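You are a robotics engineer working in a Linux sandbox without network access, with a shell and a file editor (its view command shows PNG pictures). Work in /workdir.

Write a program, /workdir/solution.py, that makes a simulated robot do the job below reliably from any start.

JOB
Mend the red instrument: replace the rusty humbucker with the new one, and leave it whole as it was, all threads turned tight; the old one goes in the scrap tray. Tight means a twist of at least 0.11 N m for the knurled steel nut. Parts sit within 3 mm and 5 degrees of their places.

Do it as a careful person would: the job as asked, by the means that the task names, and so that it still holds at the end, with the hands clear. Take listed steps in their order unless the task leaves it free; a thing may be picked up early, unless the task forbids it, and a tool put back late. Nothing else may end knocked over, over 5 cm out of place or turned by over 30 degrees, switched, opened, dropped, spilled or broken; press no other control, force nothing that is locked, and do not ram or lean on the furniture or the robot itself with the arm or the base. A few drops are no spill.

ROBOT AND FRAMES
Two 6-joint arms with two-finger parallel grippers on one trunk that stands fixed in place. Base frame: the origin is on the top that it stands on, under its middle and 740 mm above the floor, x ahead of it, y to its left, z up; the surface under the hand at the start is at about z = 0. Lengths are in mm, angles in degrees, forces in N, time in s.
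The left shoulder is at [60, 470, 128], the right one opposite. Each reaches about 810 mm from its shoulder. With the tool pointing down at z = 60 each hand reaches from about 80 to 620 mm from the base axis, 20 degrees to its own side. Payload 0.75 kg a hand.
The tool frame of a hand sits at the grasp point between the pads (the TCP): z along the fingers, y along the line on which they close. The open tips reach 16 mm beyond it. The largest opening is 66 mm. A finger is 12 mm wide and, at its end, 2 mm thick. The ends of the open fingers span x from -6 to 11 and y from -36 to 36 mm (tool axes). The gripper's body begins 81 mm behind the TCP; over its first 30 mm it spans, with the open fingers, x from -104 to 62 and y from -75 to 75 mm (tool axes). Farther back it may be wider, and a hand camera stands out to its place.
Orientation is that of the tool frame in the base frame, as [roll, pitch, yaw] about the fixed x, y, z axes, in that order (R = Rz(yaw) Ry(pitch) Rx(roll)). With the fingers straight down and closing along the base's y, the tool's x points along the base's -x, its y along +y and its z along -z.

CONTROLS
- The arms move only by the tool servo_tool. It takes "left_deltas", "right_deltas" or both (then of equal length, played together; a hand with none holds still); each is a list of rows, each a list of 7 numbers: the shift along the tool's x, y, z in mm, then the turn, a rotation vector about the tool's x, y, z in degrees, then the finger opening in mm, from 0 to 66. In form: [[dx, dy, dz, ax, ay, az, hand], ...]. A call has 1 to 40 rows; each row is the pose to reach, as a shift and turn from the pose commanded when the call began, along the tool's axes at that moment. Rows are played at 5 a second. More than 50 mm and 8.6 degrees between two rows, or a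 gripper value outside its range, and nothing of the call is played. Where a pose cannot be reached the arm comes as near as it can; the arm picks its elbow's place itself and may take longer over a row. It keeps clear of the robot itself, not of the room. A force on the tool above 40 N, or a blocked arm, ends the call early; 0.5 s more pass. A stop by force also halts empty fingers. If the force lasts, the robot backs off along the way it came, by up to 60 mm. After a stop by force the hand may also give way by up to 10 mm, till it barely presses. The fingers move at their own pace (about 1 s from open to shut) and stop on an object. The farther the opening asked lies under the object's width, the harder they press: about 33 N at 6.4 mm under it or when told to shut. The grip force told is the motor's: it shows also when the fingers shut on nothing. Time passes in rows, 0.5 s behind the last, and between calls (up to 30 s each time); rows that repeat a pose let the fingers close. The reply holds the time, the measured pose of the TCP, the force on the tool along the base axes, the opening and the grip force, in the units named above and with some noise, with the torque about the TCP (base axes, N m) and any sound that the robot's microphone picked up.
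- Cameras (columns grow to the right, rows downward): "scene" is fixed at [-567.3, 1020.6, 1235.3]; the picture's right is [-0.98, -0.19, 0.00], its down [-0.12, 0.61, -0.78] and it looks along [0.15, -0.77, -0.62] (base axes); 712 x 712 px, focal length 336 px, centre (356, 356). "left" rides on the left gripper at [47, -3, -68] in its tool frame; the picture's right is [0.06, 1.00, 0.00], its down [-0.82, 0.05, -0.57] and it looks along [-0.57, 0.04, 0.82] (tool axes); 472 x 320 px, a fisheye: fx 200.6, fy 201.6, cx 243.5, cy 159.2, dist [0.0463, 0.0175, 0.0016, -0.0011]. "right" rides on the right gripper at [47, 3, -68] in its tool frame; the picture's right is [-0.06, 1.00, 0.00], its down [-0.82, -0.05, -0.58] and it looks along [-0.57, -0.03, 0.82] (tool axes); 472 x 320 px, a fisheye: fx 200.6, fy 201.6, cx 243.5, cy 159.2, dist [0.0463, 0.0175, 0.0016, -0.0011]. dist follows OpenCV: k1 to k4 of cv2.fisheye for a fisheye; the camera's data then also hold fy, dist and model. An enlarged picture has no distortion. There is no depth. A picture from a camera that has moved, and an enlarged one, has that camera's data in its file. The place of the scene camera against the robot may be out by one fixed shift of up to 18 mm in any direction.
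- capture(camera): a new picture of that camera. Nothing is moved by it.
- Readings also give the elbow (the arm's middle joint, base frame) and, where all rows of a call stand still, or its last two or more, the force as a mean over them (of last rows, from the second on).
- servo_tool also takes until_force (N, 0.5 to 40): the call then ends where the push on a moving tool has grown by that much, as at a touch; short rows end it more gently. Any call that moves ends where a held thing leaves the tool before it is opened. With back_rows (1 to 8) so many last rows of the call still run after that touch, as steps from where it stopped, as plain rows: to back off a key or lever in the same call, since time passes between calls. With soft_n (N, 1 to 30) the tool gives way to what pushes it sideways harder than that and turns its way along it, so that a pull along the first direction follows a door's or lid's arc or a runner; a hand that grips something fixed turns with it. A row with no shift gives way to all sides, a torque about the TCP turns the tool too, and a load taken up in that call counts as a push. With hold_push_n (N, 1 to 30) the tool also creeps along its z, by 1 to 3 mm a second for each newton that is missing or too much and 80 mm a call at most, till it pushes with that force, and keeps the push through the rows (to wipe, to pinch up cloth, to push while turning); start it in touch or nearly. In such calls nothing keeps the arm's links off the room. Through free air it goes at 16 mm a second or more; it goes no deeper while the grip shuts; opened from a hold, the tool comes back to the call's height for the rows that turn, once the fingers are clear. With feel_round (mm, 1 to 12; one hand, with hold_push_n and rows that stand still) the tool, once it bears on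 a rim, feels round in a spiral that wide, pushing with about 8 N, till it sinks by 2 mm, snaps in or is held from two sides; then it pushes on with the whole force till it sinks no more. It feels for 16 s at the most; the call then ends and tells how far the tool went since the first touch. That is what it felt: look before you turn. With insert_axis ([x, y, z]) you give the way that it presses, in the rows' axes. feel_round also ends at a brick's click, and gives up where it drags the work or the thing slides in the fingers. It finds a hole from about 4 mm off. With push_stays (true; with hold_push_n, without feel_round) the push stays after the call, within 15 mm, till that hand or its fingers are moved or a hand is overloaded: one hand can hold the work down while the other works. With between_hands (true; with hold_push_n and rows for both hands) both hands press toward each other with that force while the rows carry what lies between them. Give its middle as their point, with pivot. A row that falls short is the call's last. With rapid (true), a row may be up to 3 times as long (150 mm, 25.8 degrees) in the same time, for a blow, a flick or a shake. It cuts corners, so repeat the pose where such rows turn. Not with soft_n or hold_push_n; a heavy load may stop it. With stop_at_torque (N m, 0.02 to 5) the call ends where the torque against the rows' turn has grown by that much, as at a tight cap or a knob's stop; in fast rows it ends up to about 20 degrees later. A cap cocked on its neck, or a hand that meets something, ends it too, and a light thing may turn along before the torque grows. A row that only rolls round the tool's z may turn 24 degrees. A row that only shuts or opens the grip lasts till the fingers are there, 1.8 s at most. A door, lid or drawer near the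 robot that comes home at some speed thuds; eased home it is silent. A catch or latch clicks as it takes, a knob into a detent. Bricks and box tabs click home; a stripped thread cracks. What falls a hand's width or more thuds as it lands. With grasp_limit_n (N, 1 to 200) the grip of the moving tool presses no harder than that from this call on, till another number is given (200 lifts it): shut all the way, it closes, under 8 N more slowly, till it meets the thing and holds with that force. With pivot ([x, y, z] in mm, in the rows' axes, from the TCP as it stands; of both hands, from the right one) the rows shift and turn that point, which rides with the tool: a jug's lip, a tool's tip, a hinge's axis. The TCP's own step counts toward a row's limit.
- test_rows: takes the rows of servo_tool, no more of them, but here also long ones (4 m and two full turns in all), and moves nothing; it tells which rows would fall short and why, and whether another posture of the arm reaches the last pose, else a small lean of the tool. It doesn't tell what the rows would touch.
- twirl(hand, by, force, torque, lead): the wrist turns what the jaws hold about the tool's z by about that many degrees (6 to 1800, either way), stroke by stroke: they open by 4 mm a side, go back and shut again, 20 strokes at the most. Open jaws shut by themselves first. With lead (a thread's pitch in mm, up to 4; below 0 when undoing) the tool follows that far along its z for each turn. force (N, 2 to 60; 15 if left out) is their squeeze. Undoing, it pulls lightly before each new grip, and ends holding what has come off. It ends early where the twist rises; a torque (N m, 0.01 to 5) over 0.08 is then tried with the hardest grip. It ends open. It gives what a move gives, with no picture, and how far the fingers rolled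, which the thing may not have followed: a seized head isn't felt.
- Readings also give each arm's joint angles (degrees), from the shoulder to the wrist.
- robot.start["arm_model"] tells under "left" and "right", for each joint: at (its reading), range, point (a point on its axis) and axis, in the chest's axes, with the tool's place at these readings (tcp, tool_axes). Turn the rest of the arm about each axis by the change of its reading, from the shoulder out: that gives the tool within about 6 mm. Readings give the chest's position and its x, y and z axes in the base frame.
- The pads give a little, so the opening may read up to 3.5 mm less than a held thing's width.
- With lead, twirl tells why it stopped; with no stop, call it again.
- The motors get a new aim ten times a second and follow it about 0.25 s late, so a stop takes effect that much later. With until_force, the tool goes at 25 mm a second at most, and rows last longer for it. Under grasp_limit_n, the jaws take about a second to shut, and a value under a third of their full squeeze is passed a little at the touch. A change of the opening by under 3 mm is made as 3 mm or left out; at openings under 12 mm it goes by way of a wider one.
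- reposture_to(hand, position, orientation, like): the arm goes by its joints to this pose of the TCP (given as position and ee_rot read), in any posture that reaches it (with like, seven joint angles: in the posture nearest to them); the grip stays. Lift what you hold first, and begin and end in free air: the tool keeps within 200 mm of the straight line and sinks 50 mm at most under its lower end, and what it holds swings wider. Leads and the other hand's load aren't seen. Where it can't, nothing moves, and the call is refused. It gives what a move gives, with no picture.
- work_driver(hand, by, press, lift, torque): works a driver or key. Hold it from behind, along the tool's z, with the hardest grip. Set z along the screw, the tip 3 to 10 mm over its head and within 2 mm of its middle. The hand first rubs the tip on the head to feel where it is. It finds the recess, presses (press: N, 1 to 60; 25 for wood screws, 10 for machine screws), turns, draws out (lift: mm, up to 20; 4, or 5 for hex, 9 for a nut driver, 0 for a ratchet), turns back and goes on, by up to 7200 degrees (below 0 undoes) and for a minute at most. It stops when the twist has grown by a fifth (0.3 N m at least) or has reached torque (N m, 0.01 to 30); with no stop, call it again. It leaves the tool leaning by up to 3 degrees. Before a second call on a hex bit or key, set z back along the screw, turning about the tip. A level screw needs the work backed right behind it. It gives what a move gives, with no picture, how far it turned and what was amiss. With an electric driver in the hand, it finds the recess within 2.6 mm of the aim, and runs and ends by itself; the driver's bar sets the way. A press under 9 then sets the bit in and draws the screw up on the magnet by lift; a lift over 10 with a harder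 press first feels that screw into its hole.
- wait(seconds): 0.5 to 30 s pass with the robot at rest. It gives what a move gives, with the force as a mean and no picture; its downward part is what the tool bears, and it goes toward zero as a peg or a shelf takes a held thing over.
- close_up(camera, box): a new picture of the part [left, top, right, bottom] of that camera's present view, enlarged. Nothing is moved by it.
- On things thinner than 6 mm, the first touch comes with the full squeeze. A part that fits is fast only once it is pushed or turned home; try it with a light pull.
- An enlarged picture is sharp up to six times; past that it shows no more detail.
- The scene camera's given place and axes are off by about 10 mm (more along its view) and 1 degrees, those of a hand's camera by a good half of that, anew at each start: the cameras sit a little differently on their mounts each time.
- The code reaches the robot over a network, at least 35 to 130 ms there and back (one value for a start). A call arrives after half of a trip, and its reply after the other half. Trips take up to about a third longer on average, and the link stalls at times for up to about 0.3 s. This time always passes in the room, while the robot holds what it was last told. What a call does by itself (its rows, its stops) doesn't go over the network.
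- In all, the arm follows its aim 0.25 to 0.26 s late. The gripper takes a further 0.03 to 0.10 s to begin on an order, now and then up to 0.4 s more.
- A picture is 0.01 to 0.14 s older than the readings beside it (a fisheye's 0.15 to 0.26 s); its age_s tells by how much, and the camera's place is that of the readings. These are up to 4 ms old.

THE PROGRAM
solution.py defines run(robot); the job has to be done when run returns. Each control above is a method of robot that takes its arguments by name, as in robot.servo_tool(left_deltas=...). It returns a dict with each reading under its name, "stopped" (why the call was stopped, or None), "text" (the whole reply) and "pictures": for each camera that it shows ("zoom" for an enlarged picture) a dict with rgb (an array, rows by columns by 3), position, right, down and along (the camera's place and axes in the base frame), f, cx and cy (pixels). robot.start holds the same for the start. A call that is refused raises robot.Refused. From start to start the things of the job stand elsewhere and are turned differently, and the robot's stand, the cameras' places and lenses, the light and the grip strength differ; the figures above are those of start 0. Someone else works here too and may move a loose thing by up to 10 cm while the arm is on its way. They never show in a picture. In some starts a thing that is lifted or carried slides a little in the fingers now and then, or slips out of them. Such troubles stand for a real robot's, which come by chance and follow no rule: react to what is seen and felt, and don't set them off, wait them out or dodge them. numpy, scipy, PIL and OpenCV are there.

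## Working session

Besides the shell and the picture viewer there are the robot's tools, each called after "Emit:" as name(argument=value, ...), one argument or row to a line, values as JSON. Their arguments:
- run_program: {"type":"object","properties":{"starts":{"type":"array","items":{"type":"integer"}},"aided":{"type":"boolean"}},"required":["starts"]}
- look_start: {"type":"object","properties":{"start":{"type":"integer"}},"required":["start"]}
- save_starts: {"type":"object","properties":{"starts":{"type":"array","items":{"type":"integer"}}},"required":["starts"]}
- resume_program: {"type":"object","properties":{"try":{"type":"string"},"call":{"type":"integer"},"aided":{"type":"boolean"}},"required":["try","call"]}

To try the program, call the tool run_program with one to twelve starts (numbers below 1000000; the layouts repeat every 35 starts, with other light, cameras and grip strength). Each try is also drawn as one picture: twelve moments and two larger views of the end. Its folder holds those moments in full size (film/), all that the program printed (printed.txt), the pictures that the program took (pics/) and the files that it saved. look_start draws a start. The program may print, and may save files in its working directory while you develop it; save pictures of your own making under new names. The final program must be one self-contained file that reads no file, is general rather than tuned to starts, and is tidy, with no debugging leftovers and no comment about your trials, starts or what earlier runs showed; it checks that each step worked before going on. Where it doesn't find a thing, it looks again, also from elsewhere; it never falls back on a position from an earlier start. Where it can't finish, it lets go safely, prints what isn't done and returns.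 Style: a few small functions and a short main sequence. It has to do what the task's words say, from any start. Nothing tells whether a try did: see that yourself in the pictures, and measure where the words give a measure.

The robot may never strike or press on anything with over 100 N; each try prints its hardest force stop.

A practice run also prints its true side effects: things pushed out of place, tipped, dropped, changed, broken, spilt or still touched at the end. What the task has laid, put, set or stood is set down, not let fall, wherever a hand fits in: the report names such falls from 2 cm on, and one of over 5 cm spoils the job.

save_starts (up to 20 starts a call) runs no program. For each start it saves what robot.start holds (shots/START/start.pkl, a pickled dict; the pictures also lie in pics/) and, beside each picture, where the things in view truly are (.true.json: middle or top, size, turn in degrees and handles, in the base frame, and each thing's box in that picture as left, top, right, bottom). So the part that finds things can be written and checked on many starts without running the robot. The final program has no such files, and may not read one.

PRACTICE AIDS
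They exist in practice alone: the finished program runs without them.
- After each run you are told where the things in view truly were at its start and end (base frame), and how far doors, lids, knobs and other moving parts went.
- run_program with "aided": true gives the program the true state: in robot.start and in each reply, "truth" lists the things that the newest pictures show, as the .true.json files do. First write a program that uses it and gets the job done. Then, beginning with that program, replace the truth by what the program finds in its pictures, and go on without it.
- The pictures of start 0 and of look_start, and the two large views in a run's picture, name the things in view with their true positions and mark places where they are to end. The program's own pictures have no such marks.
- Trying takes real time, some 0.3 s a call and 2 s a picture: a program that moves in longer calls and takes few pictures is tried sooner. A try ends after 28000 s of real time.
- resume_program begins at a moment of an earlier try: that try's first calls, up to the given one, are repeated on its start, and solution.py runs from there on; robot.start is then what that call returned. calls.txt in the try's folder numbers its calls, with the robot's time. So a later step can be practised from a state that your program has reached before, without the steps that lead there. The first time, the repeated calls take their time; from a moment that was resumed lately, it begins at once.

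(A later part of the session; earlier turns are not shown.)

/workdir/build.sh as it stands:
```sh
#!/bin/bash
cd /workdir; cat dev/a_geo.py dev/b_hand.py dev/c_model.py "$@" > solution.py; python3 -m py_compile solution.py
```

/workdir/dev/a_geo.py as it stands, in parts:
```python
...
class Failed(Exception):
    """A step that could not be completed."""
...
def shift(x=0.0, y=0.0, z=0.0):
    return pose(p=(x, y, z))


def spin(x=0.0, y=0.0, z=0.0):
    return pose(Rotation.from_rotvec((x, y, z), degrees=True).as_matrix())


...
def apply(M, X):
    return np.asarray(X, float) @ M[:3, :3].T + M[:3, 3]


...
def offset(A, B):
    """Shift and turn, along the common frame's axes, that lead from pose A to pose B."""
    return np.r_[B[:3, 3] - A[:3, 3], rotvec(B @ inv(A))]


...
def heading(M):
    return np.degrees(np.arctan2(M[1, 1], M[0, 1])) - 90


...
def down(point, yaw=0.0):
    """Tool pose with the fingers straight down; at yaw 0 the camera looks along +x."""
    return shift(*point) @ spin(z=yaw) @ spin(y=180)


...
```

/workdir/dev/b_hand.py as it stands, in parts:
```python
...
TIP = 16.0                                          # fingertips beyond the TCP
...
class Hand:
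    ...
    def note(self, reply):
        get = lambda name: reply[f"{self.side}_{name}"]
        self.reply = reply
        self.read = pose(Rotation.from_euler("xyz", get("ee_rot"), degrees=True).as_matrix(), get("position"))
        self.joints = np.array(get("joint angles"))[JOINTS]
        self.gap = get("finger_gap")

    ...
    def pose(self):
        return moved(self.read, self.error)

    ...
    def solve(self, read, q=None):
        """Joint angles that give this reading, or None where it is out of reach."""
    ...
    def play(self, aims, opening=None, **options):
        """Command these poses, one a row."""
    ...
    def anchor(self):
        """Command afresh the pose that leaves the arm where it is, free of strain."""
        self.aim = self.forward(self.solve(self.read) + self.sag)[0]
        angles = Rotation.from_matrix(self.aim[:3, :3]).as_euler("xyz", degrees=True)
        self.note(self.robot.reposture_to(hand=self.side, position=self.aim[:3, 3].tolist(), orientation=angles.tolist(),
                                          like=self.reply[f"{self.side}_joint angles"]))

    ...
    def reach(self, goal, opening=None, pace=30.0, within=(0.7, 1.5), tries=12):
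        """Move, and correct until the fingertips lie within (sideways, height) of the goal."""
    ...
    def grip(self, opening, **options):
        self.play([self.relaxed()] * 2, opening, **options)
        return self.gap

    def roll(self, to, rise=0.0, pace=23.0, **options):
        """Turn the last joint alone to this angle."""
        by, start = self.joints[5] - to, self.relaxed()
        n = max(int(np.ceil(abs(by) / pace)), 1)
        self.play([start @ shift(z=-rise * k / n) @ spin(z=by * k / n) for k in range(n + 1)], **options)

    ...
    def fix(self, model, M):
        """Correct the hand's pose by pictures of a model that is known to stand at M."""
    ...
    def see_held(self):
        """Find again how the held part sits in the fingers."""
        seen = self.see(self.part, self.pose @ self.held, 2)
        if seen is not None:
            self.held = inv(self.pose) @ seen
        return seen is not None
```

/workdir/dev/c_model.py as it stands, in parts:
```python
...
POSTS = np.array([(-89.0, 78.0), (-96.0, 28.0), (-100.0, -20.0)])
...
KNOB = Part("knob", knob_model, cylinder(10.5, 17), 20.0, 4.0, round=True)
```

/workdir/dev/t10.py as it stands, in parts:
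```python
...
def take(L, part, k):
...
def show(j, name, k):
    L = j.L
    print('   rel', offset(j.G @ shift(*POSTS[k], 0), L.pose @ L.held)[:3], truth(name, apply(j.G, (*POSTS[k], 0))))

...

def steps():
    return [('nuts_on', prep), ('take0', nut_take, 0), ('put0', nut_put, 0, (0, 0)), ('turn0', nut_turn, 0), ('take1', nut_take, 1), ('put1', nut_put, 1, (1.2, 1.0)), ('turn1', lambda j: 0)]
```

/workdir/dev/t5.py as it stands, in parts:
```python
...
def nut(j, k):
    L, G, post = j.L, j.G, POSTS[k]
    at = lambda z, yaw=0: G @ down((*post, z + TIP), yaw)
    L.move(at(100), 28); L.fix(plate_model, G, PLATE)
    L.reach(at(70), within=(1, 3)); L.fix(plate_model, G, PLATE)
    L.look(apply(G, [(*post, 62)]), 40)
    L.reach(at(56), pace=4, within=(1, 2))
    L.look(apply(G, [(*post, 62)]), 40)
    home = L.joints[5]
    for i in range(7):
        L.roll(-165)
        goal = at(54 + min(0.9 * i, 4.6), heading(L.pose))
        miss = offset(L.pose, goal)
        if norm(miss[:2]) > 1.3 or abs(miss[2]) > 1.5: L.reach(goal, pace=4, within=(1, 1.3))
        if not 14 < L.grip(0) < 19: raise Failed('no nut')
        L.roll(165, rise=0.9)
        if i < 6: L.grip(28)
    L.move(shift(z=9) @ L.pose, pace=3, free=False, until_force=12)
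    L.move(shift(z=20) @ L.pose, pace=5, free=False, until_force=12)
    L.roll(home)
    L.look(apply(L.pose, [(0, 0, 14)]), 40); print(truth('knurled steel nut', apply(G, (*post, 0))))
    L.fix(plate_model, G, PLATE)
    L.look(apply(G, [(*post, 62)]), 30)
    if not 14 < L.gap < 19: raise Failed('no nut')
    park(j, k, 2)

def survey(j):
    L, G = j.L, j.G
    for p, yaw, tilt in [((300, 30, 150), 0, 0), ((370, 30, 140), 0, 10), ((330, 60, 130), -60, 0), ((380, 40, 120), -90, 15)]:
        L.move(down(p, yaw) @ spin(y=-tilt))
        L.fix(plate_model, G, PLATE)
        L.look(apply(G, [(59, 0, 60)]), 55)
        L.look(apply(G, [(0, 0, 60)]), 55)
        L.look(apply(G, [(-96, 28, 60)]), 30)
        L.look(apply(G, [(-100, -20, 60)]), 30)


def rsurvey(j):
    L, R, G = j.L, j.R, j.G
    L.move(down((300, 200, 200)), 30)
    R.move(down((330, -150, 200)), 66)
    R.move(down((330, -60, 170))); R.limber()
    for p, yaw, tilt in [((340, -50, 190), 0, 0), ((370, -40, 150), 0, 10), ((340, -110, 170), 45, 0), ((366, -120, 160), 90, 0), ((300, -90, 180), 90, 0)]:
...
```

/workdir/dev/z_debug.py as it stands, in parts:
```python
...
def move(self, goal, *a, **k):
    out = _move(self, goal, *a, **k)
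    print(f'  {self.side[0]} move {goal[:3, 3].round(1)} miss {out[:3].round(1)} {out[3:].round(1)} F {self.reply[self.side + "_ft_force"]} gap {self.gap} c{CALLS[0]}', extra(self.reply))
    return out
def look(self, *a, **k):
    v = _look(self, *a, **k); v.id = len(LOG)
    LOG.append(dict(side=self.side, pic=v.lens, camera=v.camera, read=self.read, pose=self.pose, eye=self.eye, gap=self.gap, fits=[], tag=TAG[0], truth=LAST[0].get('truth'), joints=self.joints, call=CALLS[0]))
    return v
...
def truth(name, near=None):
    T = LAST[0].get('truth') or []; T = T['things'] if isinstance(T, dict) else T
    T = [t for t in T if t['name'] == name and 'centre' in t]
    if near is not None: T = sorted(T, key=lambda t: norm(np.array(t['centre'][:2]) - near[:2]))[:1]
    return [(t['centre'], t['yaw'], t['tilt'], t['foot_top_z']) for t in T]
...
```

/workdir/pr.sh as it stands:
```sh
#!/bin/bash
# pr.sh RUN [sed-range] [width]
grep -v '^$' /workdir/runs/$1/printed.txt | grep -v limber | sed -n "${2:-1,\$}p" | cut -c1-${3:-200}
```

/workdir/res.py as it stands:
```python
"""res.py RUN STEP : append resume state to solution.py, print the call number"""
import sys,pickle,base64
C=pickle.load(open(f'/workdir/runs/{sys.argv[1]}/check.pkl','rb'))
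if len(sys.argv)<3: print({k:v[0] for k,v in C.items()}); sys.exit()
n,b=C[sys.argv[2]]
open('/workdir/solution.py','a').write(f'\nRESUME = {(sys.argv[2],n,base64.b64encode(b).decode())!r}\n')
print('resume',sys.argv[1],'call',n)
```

```bash
cd /workdir && ./pr.sh 035_start3 '1,$' 250 | grep -v '^right\|^chest'
```

```text
== nuts_on call 540
  r move [ 300. -250.  200.] miss [-0.5  0.2 -3.5] [-0.3  0.2  0.1] F [4.1, 3.7, 1.3] gap 66.0 c541 
  l prep at [440.4   8.7 167.8] j6 -45.7 F [-2.7, 3.4, -3.3] T [-0.16, -0.07, 0.02] gap 25.2 c542 
  l move [290.  20. 170.] miss [1.6 1.6 1.8] [ 0.  -0.5  0.2] F [-2.6, 4.7, -2.7] gap 25.2 c544 
  l move [335.  10. 165.] miss [-1.3 -0.4  0.6] [ 0.  -0.4  0.1] F [-6.5, 11.8, -3.7] gap 25.2 c550 
   fit closed_model #[0, 1] share 0.96 d [2.46 1.03 3.91] [-0.66  0.56  1.79]
== take0 call 552
  l move [190. 130. 118.] miss [-1.9  0.5 -3.4] [0.5 0.  0.1] F [1.3, -7.0, 0.9] gap 27.9 c553 
  l move [190. 130.  58.] miss [ 0.2 -0.4 -1.1] [ 0.4  0.  -0.1] F [0.3, -1.5, 3.3] gap 27.9 c554 
   fit nut_model #[2] share 0.71 d [ 1.37 -0.76 -0.73] [-1.15  0.78 -0.  ]
  l move [191.3 129.2  30.3] miss [ 0.4  0.3 -0.5] [0.3 0.  0.2] F [0.1, -1.5, 2.7] gap 27.9 c556 
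   fit nut_model #[3] share 0.70 d [-0.24  0.88 -0.29] [-0.2   0.31 -0.  ]
  l move [191.1 130.   17. ] miss [-0.6 -0.  -0.8] [-0.  -0.1 -0.3] F [-0.7, -1.9, 2.0] gap 27.9 c558 
   fit nut_model #[4] share 0.84 d [-0.06 -0.03  0.13] [ 0.2  -0.15 -0.  ]
  l grip at [191.9 130.1  17.6] j6 72.7 F [1.1, -0.3, 1.5] T [0.03, 0.02, -0.02] gap 16.0 c560 
  l move [191.  130.   37.1] miss [ 0.2  0.7 -2.3] [ 0.2  0.2 -0.2] F [0.7, 0.1, -4.3] gap 16.0 c561 
   fit nut_model #[5] share 0.95 d [-0.13  0.04 -0.07] [ 0.98 -0.01 -0.  ]
[ 0.75  0.08 17.97  0.14  0.97  0.41]
  l move [191.  130.  117.1] miss [ 0.1  1.3 -2.3] [ 0.2  0.  -0.1] F [-1.0, -0.5, -3.9] gap 16.0 c563 
== put0 call 563
  l move [277.8  64.9 118. ] miss [0.1 0.3 1.7] [-0.2 -0.1 -0.1] F [-3.3, 6.9, -1.2] gap 16.0 c564 
   fit closed_model #[6, 7] share 0.77 d [ 0.66 -0.11 -0.08] [-0.33 -0.06 -1.33]
  l move [277.8  64.9  96. ] miss [0.8 0.3 0.8] [-0.3 -0.1  0.1] F [0.4, -0.6, 2.2] gap 16.0 c567 
   fit closed_model #[8, 9] share 0.76 d [-0.51 -0.38  0.41] [ 0.45  0.18 -0.1 ]
   fit nut_model #[11] share 0.95 d [-0.03  0.02  0.07] [-0.07 -0.    0.  ]
  l move [277.8  64.9  95.9] miss [-0.1 -1.1  0.7] [-0.1 -0.   0.1] F [-2.0, 4.1, -1.6] gap 16.0 c572 
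  l move [277.8  65.   95.9] miss [-0.4  0.8  0.1] [0.2 0.1 0.1] F [-1.3, 2.3, -0.6] gap 16.0 c573 
  l move [277.8  65.   95.9] miss [-0.4  0.5  0.1] [0.1 0.1 0. ] F [-0.2, 0.9, -0.4] gap 16.0 c574 
  l move [277.9  65.   95.9] miss [-0.2  0.5  0.1] [ 0.1 -0.   0. ] F [1.7, -3.0, 0.8] gap 16.0 c575 
   rel [ 0.32 -0.43 77.93] [([276.0, 64.0, 83.0], -71.0, 1, [79.0, 87.0])]
  l move [277.8  64.9  81.9] miss [0.3 0.3 0.8] [ 0.1 -0.   0.2] F [0.4, -1.8, 1.8] gap 16.0 c576 
   rel [-0.31 -0.33 63.23] [([275.0, 65.0, 68.0], -71.0, 1, [64.0, 72.0])]
  l nut_put at [279.1  64.8  74.5] j6 61.6 F [1.0, 0.5, 2.8] T [-0.14, -0.05, 0.0] gap 16.0 c577 
   rel [ 0.92  0.2  55.89] [([277.0, 65.0, 61.0], -70.0, 0, [57.0, 65.0])]
   anchored [279.08  64.82  74.53] [0.8, -1.7, 1.0]
   rel [ 1.29 -0.16 56.63] [([277.0, 65.0, 61.0], -70.0, 0, [57.0, 65.0])]
  l grip at [279.   64.9  74.5] j6 61.6 F [0.9, -0.8, -0.3] T [-0.07, -0.09, -0.03] gap 27.9 c580 
[([277.0, 65.0, 61.0], -70.0, 0, [57.0, 65.0])]
== turn0 call 581
  l roll at [278.7  64.8  74.4] j6 164.5 F [0.9, -2.5, 0.3] T [0.12, 0.01, 0.0] gap 27.9 c582 
  l move [277.   65.   74.5] miss [ 0.3 -0.9  2.5] [-0.3  0.1  0. ] F [2.0, -4.5, 0.1] gap 27.9 c583 
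  l move [277.2  65.   74.5] miss [ 0.9 -1.5  2.3] [-0.1 -0.1  0. ] F [-1.5, 2.3, -2.0] gap 27.9 c584 
  l move [277.   65.   74.5] miss [-0.   0.1  0.8] [-0.1  0.   0. ] F [-1.6, 4.5, -1.8] gap 27.9 c585 
  l grip at [277.9  65.1  73.9] j6 165.0 F [0.5, -0.6, -0.4] T [0.04, -0.11, -0.02] gap 16.0 c586 
  l roll at [277.7  65.   73.4] j6 -164.7 F [-1.2, 1.7, -0.4] T [-0.18, -0.16, -0.03] gap 16.0 c587 
[([277.0, 65.0, 61.0], -42.0, 0, [57.0, 65.0])]
  l grip at [276.9  65.2  73.4] j6 -165.2 F [-0.1, -2.4, 1.1] T [0.23, 0.02, -0.02] gap 27.9 c588 
  l roll at [277.3  65.4  72.7] j6 164.8 F [2.9, -5.8, 0.2] T [0.12, 0.12, 0.0] gap 27.9 c589 
  l grip at [277.7  65.7  72.6] j6 164.9 F [-0.2, 1.6, 0.0] T [-0.14, -0.13, -0.01] gap 16.0 c590 
  l roll at [277.3  65.3  72.1] j6 -164.7 F [-0.7, 2.6, -0.8] T [-0.1, -0.05, 0.02] gap 16.0 c591 
[([277.0, 65.0, 60.0], -10.0, 0, [56.0, 64.0])]
  l grip at [277.4  65.2  72.2] j6 -165.0 F [-1.9, 4.0, -0.4] T [-0.11, -0.09, -0.06] gap 27.9 c592 
  l roll at [277.1  65.3  72.4] j6 164.7 F [-0.3, -0.3, -0.5] T [0.1, 0.04, 0.02] gap 27.9 c593 
  l grip at [277.6  65.6  72.5] j6 164.7 F [-0.3, 0.3, 0.2] T [0.02, -0.16, -0.04] gap 16.0 c594 
  l roll at [277.3  65.3  71.8] j6 -164.4 F [1.1, -1.0, 1.9] T [-0.02, 0.02, 0.06] gap 16.0 c595 
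[([277.0, 65.0, 59.0], 25.0, 0, [55.0, 63.0])]
  l grip at [277.2  65.4  71.8] j6 -164.8 F [1.4, -1.4, 0.9] T [-0.04, -0.05, 0.0] gap 27.9 c596 
  l roll at [277.3  65.5  71.9] j6 164.8 F [-0.2, 0.5, 0.8] T [0.04, 0.01, -0.01] gap 27.9 c597 
  l grip at [277.6  65.7  71.9] j6 164.9 F [-0.6, 0.8, -0.1] T [-0.06, -0.05, 0.01] gap 16.0 c598 
  l roll at [277.4  65.5  71.1] j6 -164.7 F [0.8, -2.5, 3.1] T [-0.01, 0.0, 0.01] gap 16.0 c599 
[([277.0, 65.0, 58.0], 59.0, 0, [54.0, 62.0])]
  l grip at [277.4  65.6  71.1] j6 -164.8 F [1.5, -2.4, 0.7] T [0.08, 0.01, -0.03] gap 27.9 c600 
  l roll at [277.   65.8  71.2] j6 164.2 F [0.4, 0.3, 0.2] T [0.11, -0.03, -0.01] gap 27.9 c601 
  l grip at [277.7  66.   71.1] j6 164.5 F [0.0, 1.4, 1.3] T [-0.03, -0.05, -0.01] gap 16.3 c602 
  l roll at [276.9  65.7  70.5] j6 -164.7 F [1.5, -3.3, 3.4] T [0.11, 0.05, 0.02] gap 16.0 c603 
[([277.0, 65.0, 58.0], 95.0, 0, [54.0, 62.0])]
  l grip at [276.9  65.7  70.5] j6 -164.9 F [0.2, 0.2, -0.1] T [0.03, -0.03, -0.02] gap 27.9 c604 
  l roll at [277.   65.9  70.4] j6 164.9 F [-0.6, -0.2, 0.2] T [0.11, 0.05, -0.01] gap 27.9 c605 
  l grip at [277.4  66.1  70.4] j6 165.0 F [-1.4, 3.8, -0.4] T [-0.12, -0.14, 0.03] gap 16.3 c606 
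  l roll at [276.9  65.5  69.9] j6 -164.8 F [0.1, -0.2, 0.2] T [-0.09, 0.0, 0.01] gap 16.0 c607 
[([277.0, 65.0, 57.0], 129.0, 0, [53.0, 61.0])]
  l grip at [276.9  65.6  69.9] j6 -164.9 F [2.0, -1.4, -0.3] T [0.05, 0.0, 0.03] gap 27.9 c608 
  l roll at [276.9  65.7  69.7] j6 164.7 F [1.0, -0.7, 1.2] T [-0.07, -0.04, 0.01] gap 27.9 c609 
  l grip at [277.3  66.   69.7] j6 164.9 F [1.0, -1.3, 0.4] T [0.07, -0.01, 0.0] gap 16.3 c610 
  l roll at [277.9  64.7  69.3] j6 -70.6 F [2.8, -3.7, 2.1] T [0.14, 0.11, -0.14] gap 16.0 c611 stopped in row 13 (left hand): the torque grew by the amount asked; the commanded pose is now the measured one
[([277.0, 65.0, 56.0], -95.0, 0, [52.0, 60.0])]
time_s: 783.2
left_position: [279.2, 61.0, 69.4]
left_ee_rot: [178.5, -3.9, 44.7]
left_ft_force: [1.1, -3.6, 0.4]
left_mean force: [2.19, -3.13, 1.38]
left_wrist_torque: [0.19, 0.11, -0.12]
left_finger_gap: 15.6
left_finger_force: 33.3
left_joint angles: [63.6, 25.3, 0.0, 85.2, -4.5, 69.4, -70.2]
left_elbow: [141.1, 307.1, 374.0]
  l grip at [278.   64.8  69.3] j6 -70.1 F [-0.6, 2.7, -1.8] T [-0.17, -0.09, -0.05] gap 27.5 c614 
  l move [278.   64.8 109.3] miss [ 0.3 -0.2  2.3] [-0.3 -0.2  0. ] F [-0.3, -0.7, -3.7] gap 27.5 c615 
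  l roll at [277.7  64.6 107.4] j6 61.1 F [2.4, -3.9, 0.6] T [0.16, 0.11, 0.03] gap 27.5 c616 
   fit closed_model #[14, 15] share 0.77 d [ 0.68  0.43 -0.74] [-0.53 -0.1   1.54]
[([277.0, 65.0, 56.0], -95.0, 0, [52.0, 60.0])]
== take1 call 619
  l move [225. 165. 118.] miss [-0.9 -0.  -3.5] [0.3 0.  0.2] F [3.1, -5.6, 1.2] gap 27.5 c620 
  l move [225. 165.  58.] miss [-0.3 -1.2  1.1] [0.1 0.  0.1] F [-0.1, -0.8, 3.4] gap 27.5 c621 
   fit nut_model #[17] share 0.75 d [ 1.3  -0.61 -0.25] [-0.19  1.13  0.  ]
  l move [226.2 164.4  30.8] miss [ 0.  -0.1  0.5] [0.1 0.  0. ] F [1.3, -1.0, 2.8] gap 27.5 c623 
   fit nut_model #[18] share 0.76 d [-0.7  -0.1  -0.24] [ 0.11  0.11 -0.  ]
  l move [225.5 164.3  17.5] miss [ 0.2 -0.3  0.6] [ 0.1  0.  -0.1] F [0.3, -1.5, 2.6] gap 27.5 c625 
   fit nut_model #[19] share 0.80 d [-0.05 -0.4   0.31] [ 0.12  0.09 -0.  ]
  l grip at [225.2 164.8  16.4] j6 65.5 F [-0.4, 0.0, -0.3] T [-0.14, 0.03, 0.01] gap 15.6 c627 
  l move [225.5 163.9  37.8] miss [-0.4  1.1 -1.5] [ 0.3  0.  -0.2] F [0.1, -1.1, -4.2] gap 15.6 c628 
   fit nut_model #[20] share 0.97 d [ 0.05  1.06 -0.6 ] [-0.12 -0.3   0.  ]
[-0.89  0.08 16.62  0.07  0.94  0.25]
  l move [225.5 163.9 117.8] miss [-0.3 -0.6 -1.8] [ 0.1  0.  -0.2] F [-0.1, -0.9, -5.1] gap 15.6 c630 
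== put1 call 630
  l move [270.3  15.9 116.6] miss [ 0.  -0.5  4.2] [-0.4 -0.2  0.1] F [-3.5, 8.6, -2.5] gap 15.6 c631 
   fit closed_model #[21, 22] share 0.88 d [-0.08 -0.7   0.38] [-0.13  0.13 -1.27]
  l move [270.3  15.9  94.6] miss [1.1 0.  2.5] [-0.2 -0.4 -0. ] F [0.9, -1.3, 2.1] gap 15.6 c634 
  l move [270.3  15.8  94.6] miss [ 0.1 -0.5  1.8] [-0.1 -0.1  0.1] F [-1.9, 6.4, -1.6] gap 15.6 c635 
   fit closed_model #[23, 24] share 0.87 d [-0.02  0.07 -0.33] [ 0.03  0.02 -0.26]
   fit nut_model #[26] share 0.95 d [ 0.01 -0.    0.08] [-0.   -0.02 -0.  ]
  l move [270.3  15.9  94.6] miss [0.1 1.4 0.4] [ 0.1 -0.1  0.2] F [3.3, -7.9, -0.2] gap 15.6 c640 
  l move [270.3  15.8  94.6] miss [ 0.6 -1.3  0.3] [-0.4 -0.2 -0.1] F [0.2, 0.8, -1.4] gap 15.6 c641 
  l move [270.3  15.8  94.6] miss [ 0.3 -1.3  0.2] [-0.3 -0.   0.1] F [-0.3, 2.0, -0.2] gap 15.6 c642 
  l move [270.5  15.9  94.6] miss [-0.3  0.4  0.3] [ 0.2  0.1 -0. ] F [0.6, -0.4, -0.1] gap 15.6 c643 
   rel [ 1.68  0.64 77.67] [([271.0, 16.0, 82.0], -71.0, 1, [78.0, 87.0])]
  l move [270.3  15.9  80.6] miss [ 0.6 -0.7  3. ] [-0.2 -0.2  0.1] F [0.8, -1.9, 1.9] gap 15.6 c644 
   rel [ 0.53  1.77 60.96] [([270.0, 17.0, 66.0], -71.0, 1, [62.0, 70.0])]
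  l nut_put at [269.4  14.7  73.3] j6 64.1 F [0.0, -3.4, 9.3] T [0.23, 0.04, 0.04] gap 15.6 c645 
   rel [-0.19  0.17 56.36] [([270.0, 15.0, 61.0], -71.0, 0, [57.0, 65.0])]
   anchored [269.38  14.73  73.31] [0.6, -1.2, 1.8]
   rel [ 0.23 -0.22 56.66] [([270.0, 15.0, 61.0], -71.0, 0, [57.0, 65.0])]
  l grip at [269.4  14.8  73.3] j6 64.1 F [0.0, -1.0, 0.9] T [0.01, -0.04, 0.01] gap 27.5 c648 
[([270.0, 15.0, 61.0], -71.0, 0, [57.0, 65.0])]
== turn1 call 649
. . . . . 
```

```bash
cd /workdir && python3 - <<'E'
s=open('dev/t10.py').read()
s=s[:s.index('def steps')]+'''
def over(j, k):
    L, G, post = j.L, j.G, POSTS[k]
    at = lambda z, yaw=0: G @ down((*post, z + TIP), yaw)
    home = L.joints[5]
    for i in range(8):
        L.roll(165)
        goal = at(max(58.5 - 0.9 * i, 54.5), heading(L.pose))
        miss = offset(L.pose, goal)
        if norm(miss[:2]) > 1.3 or abs(miss[2]) > 1.5: L.reach(goal, pace=4, within=(1, 1.3))
        if not 14 < L.grip(0) < 19: raise Failed('no nut')
        L.roll(-165, rise=-0.9, stop_at_torque=0.1); stopped = L.reply['stopped']
        if stopped: break
        L.grip(28)
    L.anchor(); L.grip(28); L.roll(100); L.grip(0)
    for n in range(24):
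        L.play([L.aim @ spin(z=2)] * 3); print(truth('knurled steel nut', apply(G, (*POSTS[k], 0))), L.reply['left_finger_force'])
    L.anchor(); L.grip(28); L.roll(0); L.grip(0)
    for n in range(10):
        L.play([L.aim @ spin(z=-2)] * 3); print(truth('knurled steel nut', apply(G, (*POSTS[k], 0))))
    L.anchor(); L.grip(28)
    L.move(shift(z=40) @ L.pose, pace=8); L.roll(home)

def knob_take(j, k):
    take(j.L, KNOB, k + 3)

def knob_put(j, k, err):
    L, G = j.L, j.G
    at = lambda z: G @ down((POSTS[k][0] + err[0], POSTS[k][1] + err[1], z + L.held[2, 3])) @ shift(*-L.held[:2, 3])
    L.move(at(100)); L.fix(closed_model, G)
    L.reach(at(78), pace=8, within=(1, 2)); L.fix(closed_model, G); L.see_held()
    L.reach(at(78), pace=8, within=(0.7, 2)); show(j, 'dome knob', k)
    L.play([L.aim] * 4, hold_push_n=4); L.look(apply(G, [(*POSTS[k], 60)]), 40); show(j, 'dome knob', k)
    if (L.pose @ L.held)[2, 3] > 71.5:
        L.play([L.aim] * 4, hold_push_n=5, feel_round=3); L.look(apply(G, [(*POSTS[k], 60)]), 40); show(j, 'dome knob', k)
    for push in (10, 15, 20, 28):
        L.play([L.aim] * 8, hold_push_n=push); L.look(apply(G, [(*POSTS[k], 60)]), 40); show(j, 'dome knob', k)
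    L.see_held(); show(j, 'dome knob', k)
    L.anchor(); print('   anchored', L.pose[:3, 3], L.reply['left_ft_force']); show(j, 'dome knob', k)
    L.part = None; L.grip(32); L.look(apply(G, [(*POSTS[k], 60)]), 40); print(truth('dome knob', apply(G, (*POSTS[k], 0))))
    L.move(shift(z=40) @ L.pose, pace=8)

def steps():
    return [('turn1', over, 1), ('ktake0', knob_take, 0), ('kput0', knob_put, 0, (0, 0)), ('ktake1', knob_take, 1), ('kput1', knob_put, 1, (1.2, -1))]
'''
open('dev/t11.py','w').write(s)
E
./build.sh dev/t11.py dev/z_debug.py && python3 res.py 035_start3 turn1
```

```text
resume 035_start3 call 649
```

Emit:
resume_program(
  try="035_start3",
  call=649,
  aided=true,
)

```text
start 3: the program ran to its end; ended at 890 s after 30 calls; force stops 1, the hardest at 40 N; side effects: none; picture: runs/036_start3/film.png
truly, at the start (base frame, mm): new humbucker middle [237.0, -276.0, 14.0], turned 84.0 degrees; scratch plate middle [349.0, 17.0, 58.0], turned -90.0 degrees; knurled steel nut middle [277.0, 65.0, 56.0], turned -90.0 degrees; knurled steel nut middle [270.0, 15.0, 56.0], turned -90.0 degrees; knurled steel nut middle [266.0, -33.0, 56.0], turned -90.0 degrees; dome knob middle [277.0, 65.0, 71.0], turned -90.0 degrees; dome knob middle [270.0, 15.0, 71.0], turned -90.0 degrees; rusty humbucker middle [366.0, -13.0, 50.0], turned -90.0 degrees; scrap tray top [375.0, -360.0, 4.0], turned -89.0 degrees; scrap tray middle [375.0, -360.0, 15.0], turned -89.0 degrees; leaflet middle [620.0, -174.0, 133.0], turned -87.0 degrees; bass tuner middle [202.0, 325.0, 28.0], turned -92.0 degrees
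truly, at the end (base frame, mm): new humbucker middle [367.0, -13.0, 50.0], turned 91.0 degrees; scratch plate middle [349.0, 18.0, 58.0], turned -89.0 degrees; knurled steel nut middle [277.0, 65.0, 56.0], turned -95.0 degrees; knurled steel nut middle [270.0, 15.0, 56.0], turned -98.0 degrees; dome knob middle [190.0, 199.0, 9.0], turned -88.0 degrees; dome knob middle [301.0, 182.0, 9.0], turned -88.0 degrees; rusty humbucker middle [378.0, -361.0, 18.0], turned -91.0 degrees; scrap tray top [375.0, -360.0, 4.0], turned -89.0 degrees; scrap tray middle [375.0, -360.0, 15.0], turned -89.0 degrees; bass tuner middle [202.0, 325.0, 28.0], turned -92.0 degrees; leaflet middle [620.0, -174.0, 133.0], turned -87.0 degrees; folded teal t-shirt middle [324.0, -648.0, 31.0], turned -89.0 degrees; folded teal t-shirt middle [327.0, -644.0, 10.0], turned -91.0 degrees
```

```bash
cd /workdir && ./pr.sh 036_start3 '1,$' 250 | grep -v '^right\|^chest' | grep -v 'l move\|l grip\|l roll' | sed 's/F \[[^]]*\] T \[[^,]*,[^,]*,/Tz/' | paste -sd' ' | sed 's/  l /\n/g;s/==/\n==/g' | cut -c1-330
```

```text
== turn1 call 649 FAILED turn1 the left hand met something on its way || stopped in row 9 (left hand): the force on the tool passed its limit at 40 N (the readings are from after the stop); the commanded pose is now the measured one . . . . . 
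```

```bash
cd /workdir && ./pr.sh 036_start3 '1,$' 190; tail -32 runs/036_start3/calls.txt | head -4
```

```text
== turn1 call 649
  l roll at [269.3  15.   73.2] j6 164.6 F [0.2, -2.4, 0.6] T [0.0, 0.05, 0.01] gap 27.5 c650 
  l grip at [269.6  15.1  73.2] j6 164.9 F [-1.4, 3.6, 0.1] T [-0.22, -0.08, 0.03] gap 16.0 c651 
  l roll at [269.4  15.   72.5] j6 -164.7 F [-0.3, -0.2, 0.0] T [0.03, -0.17, 0.04] gap 16.0 c652 
  l grip at [269.4  15.   72.5] j6 -164.8 F [-1.5, 3.5, -1.0] T [-0.2, -0.07, -0.05] gap 27.9 c653 
  l roll at [269.3  15.3  72.6] j6 164.5 F [-0.9, 3.1, -0.9] T [-0.08, -0.06, -0.02] gap 27.9 c654 
  l grip at [269.6  15.4  72.7] j6 164.8 F [-0.9, 2.1, -0.4] T [-0.13, -0.06, 0.02] gap 16.0 c655 
  l roll at [269.2  15.1  72. ] j6 -164.5 F [-0.2, -0.8, 1.8] T [-0.06, -0.09, 0.06] gap 16.0 c656 
  l grip at [269.2  15.2  72. ] j6 -164.8 F [0.3, -0.4, -0.6] T [-0.11, -0.04, -0.01] gap 27.9 c657 
  l roll at [269.5  14.5  72.2] j6 164.7 F [1.8, -4.0, 1.6] T [0.15, 0.11, 0.07] gap 27.9 c658 
  l grip at [269.8  14.6  72.1] j6 164.8 F [1.2, -1.3, -0.1] T [0.02, -0.07, 0.04] gap 16.0 c659 
  l roll at [269.7  14.5  71.4] j6 -164.6 F [0.9, -0.7, -0.6] T [0.16, -0.04, -0.01] gap 15.6 c660 
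  l grip at [269.7  14.5  71.4] j6 -164.8 F [0.3, 0.3, 0.5] T [0.03, 0.0, 0.01] gap 27.9 c661 
  l roll at [269.4  14.2  71.4] j6 164.5 F [0.9, -2.0, 0.6] T [0.17, 0.07, 0.01] gap 27.9 c662 
  l grip at [269.5  14.1  71.4] j6 164.6 F [0.2, -0.8, -0.1] T [0.11, -0.06, -0.02] gap 15.6 c663 
  l roll at [270.1  14.2  70.9] j6 -164.4 F [0.3, 0.0, 0.7] T [0.1, -0.02, 0.03] gap 15.6 c664 
  l grip at [270.   14.4  70.6] j6 -164.7 F [2.1, -4.2, 0.7] T [0.11, 0.05, -0.01] gap 27.9 c665 
  l roll at [269.8  15.5  69.5] j6 164.6 F [-1.0, 1.1, -0.5] T [-0.09, 0.0, 0.03] gap 27.9 c666 
  l grip at [269.6  15.3  69.5] j6 164.8 F [0.2, -2.4, 2.7] T [0.24, -0.03, 0.02] gap 16.3 c667 
  l roll at [269.2  15.1  69. ] j6 -164.8 F [-0.7, 0.5, 1.5] T [0.04, -0.03, 0.01] gap 16.0 c668 
  l grip at [269.6  15.   69. ] j6 -165.0 F [0.0, -3.1, 0.1] T [0.23, 0.01, 0.01] gap 28.2 c669 
  l roll at [269.7  15.1  68.8] j6 164.9 F [-1.7, 3.9, -0.8] T [-0.18, -0.04, 0.0] gap 28.2 c670 
  l move [270.   15.   70.5] miss [ 0.3 -0.1  0.8] [-0.2  0.2 -0. ] F [-2.2, 5.0, -2.1] gap 28.2 c671 
  l grip at [269.6  14.8  70. ] j6 164.8 F [-0.5, -0.1, 0.1] T [0.13, -0.07, -0.02] gap 16.3 c672 
  l roll at [269.5  14.8  69.3] j6 -164.6 F [-1.0, 2.8, 0.0] T [-0.15, -0.03, -0.01] gap 16.3 c673 
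  l grip at [269.2  15.4  69.5] j6 -164.7 F [-2.7, 6.0, -0.2] T [-0.14, -0.08, -0.03] gap 28.2 c674 
  l roll at [269.3  15.3  69.6] j6 164.6 F [-0.7, 1.6, -0.5] T [-0.11, -0.05, -0.01] gap 28.2 c675 
  l grip at [269.5  16.   69.7] j6 164.9 F [0.7, -1.9, 2.6] T [0.26, -0.02, 0.0] gap 16.3 c676 
  l roll at [276.5   5.6  70.3] j6 -164.7 F [10.4, -21.5, -13.4] T [-0.19, -0.2, -0.02] gap 0.7 c677 
  l grip at [264.4  -3.5  71.3] j6 -165.4 F [0.9, -8.7, -0.9] T [0.03, -0.02, -0.07] gap 27.2 c678 
FAILED turn1 the left hand met something on its way || stopped in row 9 (left hand): the force on the tool passed its limit at 40 N (the readings are from after the stop); the commanded pose
. . . . . 
648 817.7 s servo_tool
649 817.8 s close_up
650 819.6 s servo_tool
651 820.6 s servo_tool
```

```bash
cd /workdir && python3 - <<'E'
s=open('dev/t11.py').read()
a=s.index("    for i in range(8):\n        L.roll(165)",s.index('def over'));b=s.index('def knob_take')
s=s[:a]+'''    for i in range(7):
        L.roll(165)
        goal = at(max(58.5 - 0.9 * i, 54.5), heading(L.pose))
        miss = offset(L.pose, goal)
        if norm(miss[:2]) > 1.3 or abs(miss[2]) > 1.5: L.reach(goal, pace=4, within=(1, 1.3))
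        if not 14 < L.grip(0) < 19: raise Failed('no nut')
        if i == 6: break
        L.roll(-165, rise=-0.9)
        L.grip(28)

def tz(L, n=4):
    T = []
    for k in range(n):
        L.note(L.robot.wait(seconds=0.5)); T.append(L.reply['left_wrist_torque'][2])
    return np.mean(T), np.std(T)

def creep(j, k):
    L, G, post = j.L, j.G, POSTS[k]
    for n in range(30):
        y = truth('knurled steel nut', apply(G, (*POSTS[k], 0)))[0][1]
        if -75 < y < -45: break
        L.roll(L.joints[5] - 20)
    for n in range(26):
        L.play([L.aim @ spin(z=2.5)] * 2); t = tz(L)
        print('CURVE', L.joints[5], L.solve(L.aim)[5].round(1), L.pose[:3, 3].round(1), np.round(t, 3), truth('knurled steel nut', apply(G, (*POSTS[k], 0)))[0][1], L.gap, L.reply['left_mean force'])
    L.anchor(); L.grip(28); L.roll(0); L.grip(0)
    for n in range(14):
        L.play([L.aim @ spin(z=-2.5)] * 2); t = tz(L)
        print('CURVE', L.joints[5], L.solve(L.aim)[5].round(1), L.pose[:3, 3].round(1), np.round(t, 3), truth('knurled steel nut', apply(G, (*POSTS[k], 0)))[0][1], L.gap, L.reply['left_mean force'])
    L.anchor(); L.grip(28)
    L.move(shift(z=40) @ L.pose, pace=8); L.roll(60)

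'''+s[b:]
s=s.replace("('turn1', over, 1),","('turn1', over, 1), ('creep', creep, 1),")
open('dev/t11.py','w').write(s)
E
./build.sh dev/t11.py dev/z_debug.py && python3 res.py 035_start3 turn1
```

```text
resume 035_start3 call 649
```

Emit:
resume_program(
  try="035_start3",
  call=649,
  aided=true,
)

```text
start 3: the program ran to its end; ended at 1212 s after 322 calls; force stops 0; side effects: none; picture: runs/037_start3/film.png
truly, at the start (base frame, mm): new humbucker middle [237.0, -276.0, 14.0], turned 84.0 degrees; scratch plate middle [349.0, 17.0, 58.0], turned -90.0 degrees; knurled steel nut middle [277.0, 65.0, 56.0], turned -90.0 degrees; knurled steel nut middle [270.0, 15.0, 56.0], turned -90.0 degrees; knurled steel nut middle [266.0, -33.0, 56.0], turned -90.0 degrees; dome knob middle [277.0, 65.0, 71.0], turned -90.0 degrees; dome knob middle [270.0, 15.0, 71.0], turned -90.0 degrees; rusty humbucker middle [366.0, -13.0, 50.0], turned -90.0 degrees; scrap tray top [375.0, -360.0, 4.0], turned -89.0 degrees; scrap tray middle [375.0, -360.0, 15.0], turned -89.0 degrees; leaflet middle [620.0, -174.0, 133.0], turned -87.0 degrees; bass tuner middle [202.0, 325.0, 28.0], turned -92.0 degrees
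truly, at the end (base frame, mm): new humbucker middle [367.0, -13.0, 50.0], turned 91.0 degrees; scratch plate middle [349.0, 18.0, 58.0], turned -89.0 degrees; knurled steel nut middle [277.0, 65.0, 56.0], turned -95.0 degrees; knurled steel nut middle [270.0, 15.0, 56.0], turned -68.0 degrees; knurled steel nut middle [260.0, 183.0, 4.0], turned -68.0 degrees; dome knob middle [268.0, 48.0, 62.0], turned 69.0 degrees; dome knob middle [270.0, 15.0, 71.0], turned -90.0 degrees; rusty humbucker middle [378.0, -361.0, 18.0], turned -91.0 degrees; scrap tray top [375.0, -360.0, 4.0], turned -89.0 degrees; scrap tray middle [375.0, -360.0, 15.0], turned -89.0 degrees; leaflet middle [620.0, -174.0, 133.0], turned -87.0 degrees; bass tuner middle [202.0, 325.0, 28.0], turned -92.0 degrees; folded teal t-shirt middle [324.0, -648.0, 31.0], turned -89.0 degrees; folded teal t-shirt middle [327.0, -644.0, 10.0], turned -91.0 degrees
```

```bash
cd /workdir && ./pr.sh 037_start3 '1,$' 190 | grep 'CURVE\|FAIL\|==\|rel\|knob_put\|anchored'
```

```text
== turn1 call 649
== creep call 675
CURVE -14.2 -14.6 [269.6  14.1  68.9] [-0.    0.02] -50.0 16.3 [-1.2, 2.63, -0.17]
CURVE -16.7 -17.1 [269.5  14.1  68.9] [0.04 0.01] -53.0 16.3 [0.41, -1.89, 0.08]
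CURVE -19.3 -19.6 [269.5  14.1  68.9] [0.01 0.02] -55.0 16.3 [0.42, -1.9, 0.02]
CURVE -21.9 -22.1 [269.5  14.1  68.9] [0.03 0.01] -58.0 16.3 [0.6, -1.94, 0.65]
CURVE -24.6 -24.6 [269.5  14.1  68.9] [0.01 0.01] -60.0 16.0 [0.58, -1.62, -0.19]
CURVE -27.1 -27.1 [269.5  14.1  68.9] [0.03 0.02] -62.0 16.0 [0.19, -1.62, -0.12]
CURVE -29.6 -29.6 [269.5  14.1  68.8] [0.02 0.01] -65.0 16.0 [0.27, -1.67, 0.14]
CURVE -32.1 -32.1 [269.5  14.1  68.8] [0.02 0.01] -66.0 16.0 [-1.71, 2.9, 0.07]
CURVE -34.8 -34.6 [269.5  14.1  68.8] [-0.03  0.01] -66.0 16.0 [-0.92, 2.96, 0.03]
CURVE -37.1 -37.1 [269.5  14.1  68.8] [-0.01  0.02] -68.0 16.0 [0.86, -2.08, 0.89]
CURVE -39.2 -39.6 [269.5  14.1  68.9] [0.04 0.03] -69.0 16.0 [0.32, -1.06, 0.16]
CURVE -41.6 -42.1 [269.5  14.2  68.9] [0.01 0.03] -71.0 16.0 [-1.26, 2.38, 0.04]
CURVE -44.1 -44.6 [269.5  14.2  68.9] [0.01 0.  ] -73.0 16.0 [-1.22, 2.49, -0.05]
CURVE -46.5 -47.1 [269.5  14.3  68.9] [0.05 0.  ] -75.0 15.6 [-1.4, 2.79, -0.22]
CURVE -49.2 -49.6 [269.5  14.3  68.9] [0.04 0.02] -78.0 15.6 [-1.09, 2.49, 0.0]
CURVE -51.8 -52.1 [269.6  14.4  68.8] [0.06 0.03] -79.0 15.6 [0.86, -2.52, 1.12]
CURVE -54.1 -54.6 [269.6  14.5  68.8] [0.09 0.04] -81.0 15.6 [0.85, -2.22, 0.46]
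CURVE -56.7 -57.1 [269.6  14.5  68.8] [0.06 0.02] -83.0 15.6 [-1.21, 2.57, 0.2]
CURVE -59.2 -59.6 [269.6  14.6  68.9] [0.07 0.01] -86.0 15.6 [-1.03, 2.37, 0.03]
CURVE -61.5 -62.1 [269.7  14.6  68.8] [0.12 0.04] -88.0 15.6 [0.99, -2.8, 1.69]
CURVE -63.6 -64.6 [269.7  14.6  68.9] [0.14 0.04] -90.0 15.6 [-1.69, 3.11, -0.09]
CURVE -66.4 -67.1 [270.   14.9  68.7] [0.12 0.03] -91.0 15.6 [-0.76, 1.24, 0.5]
CURVE -68.3 -69.6 [270.   14.9  68.8] [0.16 0.03] -93.0 15.6 [-1.23, 3.09, 0.06]
CURVE -71.1 -72.1 [270.2  15.1  68.9] [0.12 0.03] -94.0 16.0 [-2.24, 5.42, -0.13]
CURVE -73.7 -74.6 [270.3  15.2  68.8] [0.17 0.03] -96.0 16.0 [0.72, -2.25, 2.02]
CURVE -75.8 -77.1 [270.4  15.3  68.8] [0.18 0.04] -97.0 15.6 [-0.44, 0.56, 0.29]
CURVE 1.8 2.2 [269.4  14.8  68.8] [-0.07  0.02] -97.0 15.6 [-1.96, 3.99, -0.29]
CURVE 4.2 4.7 [269.4  14.7  68.8] [-0.07  0.03] -97.0 15.6 [0.79, -2.99, 4.01]
CURVE 6.2 7.2 [269.4  14.8  68.7] [-0.16  0.04] -95.0 15.6 [-0.12, -0.22, 1.75]
CURVE 8.9 9.7 [269.3  14.8  68.8] [-0.11  0.02] -94.0 15.6 [-1.83, 4.53, 0.05]
CURVE 11.5 12.2 [269.3  14.9  68.7] [-0.13  0.03] -91.0 15.6 [-0.44, 0.12, 1.5]
CURVE 13.8 14.7 [269.3  14.9  68.7] [-0.13  0.02] -89.0 15.6 [-0.23, -0.08, 0.26]
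CURVE 16.8 17.2 [269.2  14.9  68.8] [-0.09  0.05] -86.0 15.6 [-0.6, 0.92, 0.8]
CURVE 19.0 19.7 [269.2  14.9  68.7] [-0.11  0.04] -84.0 15.6 [-0.39, 0.47, 0.27]
CURVE 21.5 22.2 [269.2  15.   68.8] [-0.09  0.01] -81.0 15.6 [-2.06, 3.97, 0.06]
CURVE 24.1 24.7 [269.1  14.9  68.8] [-0.03  0.04] -78.0 15.6 [0.91, -2.81, 2.28]
CURVE 26.4 27.2 [269.1  15.   68.8] [-0.07  0.02] -76.0 15.6 [-0.7, -0.04, 0.23]
CURVE 29.3 29.7 [269.1  14.9  68.8] [-0.07  0.01] -73.0 15.6 [-3.04, 6.46, -0.1]
CURVE 32.0 32.2 [269.1  14.9  68.8] [0.   0.01] -70.0 15.6 [0.59, -2.59, 3.73]
CURVE 34.4 34.7 [269.1  14.9  68.7] [-0.05  0.03] -68.0 15.6 [-0.36, -0.38, 1.77]
== ktake0 call 892
== kput0 call 903
   rel [-0.15 -0.16 78.07] [([275.0, 65.0, 88.0], -90.0, 1, [78.0, 97.0])]
  l knob_put at [278.4  61.6  94.5] j6 61.4 F [-0.2, 0.9, 1.5] T [0.19, 0.08, 0.02] gap 20.1 c915 
   rel [ 0.89 -3.05 74.89] [([277.0, 62.0, 85.0], -90.0, 1, [76.0, 94.0])]
  l knob_put at [279.5  60.7  92.6] j6 63.9 F [5.1, -1.5, 12.0] T [0.22, 0.13, -0.05] gap 20.1 c917 the left tool went since the first touch: [0.9, -0.7, -0.4]
   rel [ 2.12 -4.49 72.93] [([278.0, 61.0, 83.0], -88.0, 1, [74.0, 92.0])]
  l knob_put at [279.3  60.6  92.6] j6 63.3 F [5.1, -1.8, 10.5] T [0.21, 0.06, 0.01] gap 20.1 c919 
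   rel [ 1.93 -4.32 72.71] [([278.0, 60.0, 83.0], -89.0, 1, [74.0, 92.0])]
  l knob_put at [279.2  60.6  92.7] j6 63.2 F [3.1, 1.1, 16.6] T [0.33, 0.09, 0.03] gap 20.1 c921 
   rel [ 1.98 -4.51 72.74] [([278.0, 60.0, 83.0], -89.0, 1, [74.0, 92.0])]
  l knob_put at [279.2  60.3  92.1] j6 63.2 F [1.2, 4.8, 21.4] T [0.4, 0.17, 0.03] gap 20.1 c923 
   rel [ 2.12 -5.07 72.38] [([278.0, 60.0, 83.0], -89.0, 1, [74.0, 92.0])]
  l knob_put at [278.9  59.1  76.5] j6 63.2 F [-1.0, 6.1, 30.1] T [0.52, 0.27, 0.05] gap 17.7 c925 
   rel [ 1.84 -5.94 56.68] [([277.0, 59.0, 83.0], -94.0, 3, [73.0, 93.0])]
   rel [ 1.84 -5.94 56.68] [([277.0, 59.0, 83.0], -94.0, 3, [74.0, 93.0])]
   anchored [278.86  59.28  76.46] [0.7, -0.1, 5.6]
   rel [ 2.07 -6.24 57.28] [([277.0, 59.0, 83.0], -94.0, 2, [74.0, 93.0])]
== ktake1 call 931
== kput1 call 942
   rel [ 1.05 -0.77 79.39] [([271.0, 14.0, 88.0], -90.0, 1, [79.0, 98.0])]
  l knob_put at [271.8  12.   95.1] j6 64.1 F [0.5, -1.7, 2.2] T [0.13, 0.11, 0.05] gap 20.1 c955 
   rel [ 1.77 -3.15 75.65] [([272.0, 12.0, 85.0], -90.0, 1, [76.0, 94.0])]
  l knob_put at [269.7  15.2  82. ] j6 64.2 F [-1.0, 3.8, -0.1] T [-0.21, -0.07, -0.03] gap 20.1 c957 the left tool went since the first touch: [-1.9, 3.4, -11.1] | stopped in row 4 (left ha
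   rel [-0.09  0.2  62.72] [([270.0, 15.0, 72.0], -90.0, 1, [63.0, 81.0])]
  l knob_put at [270.   14.8  81.7] j6 64.2 F [-2.3, 5.1, 9.5] T [0.07, 0.07, -0.01] gap 20.1 c959 
   rel [ 0.15 -0.67 62.27] [([270.0, 15.0, 72.0], -90.0, 1, [62.0, 81.0])]
  l knob_put at [270.   14.8  81.5] j6 64.2 F [-3.2, 4.8, 16.2] T [0.35, 0.2, 0.03] gap 20.1 c961 
   rel [ 0.02 -0.62 62.22] [([270.0, 15.0, 72.0], -90.0, 1, [62.0, 81.0])]
  l knob_put at [270.3  15.2  79.3] j6 64.2 F [-4.2, 8.1, 20.7] T [0.45, 0.22, 0.03] gap 20.1 c963 heard: snap
   rel [ 0.16 -0.27 60.04] [([270.0, 15.0, 71.0], -90.0, 1, [61.0, 80.0])]
  l knob_put at [273.1  14.9  68.6] j6 64.2 F [-5.4, 13.2, 31.2] T [0.63, 0.43, 0.02] gap 19.7 c965 
   rel [ 3.3  -0.58 49.5 ] [([270.0, 15.0, 71.0], -90.0, 0, [62.0, 80.0])]
   rel [ 3.3  -0.59 49.5 ] [([270.0, 15.0, 71.0], -90.0, 0, [62.0, 80.0])]
   anchored [273.08  14.91  68.6 ] [-0.8, 2.5, -0.7]
   rel [ 3.64 -0.73 49.81] [([270.0, 15.0, 71.0], -90.0, 0, [62.0, 80.0])]
```

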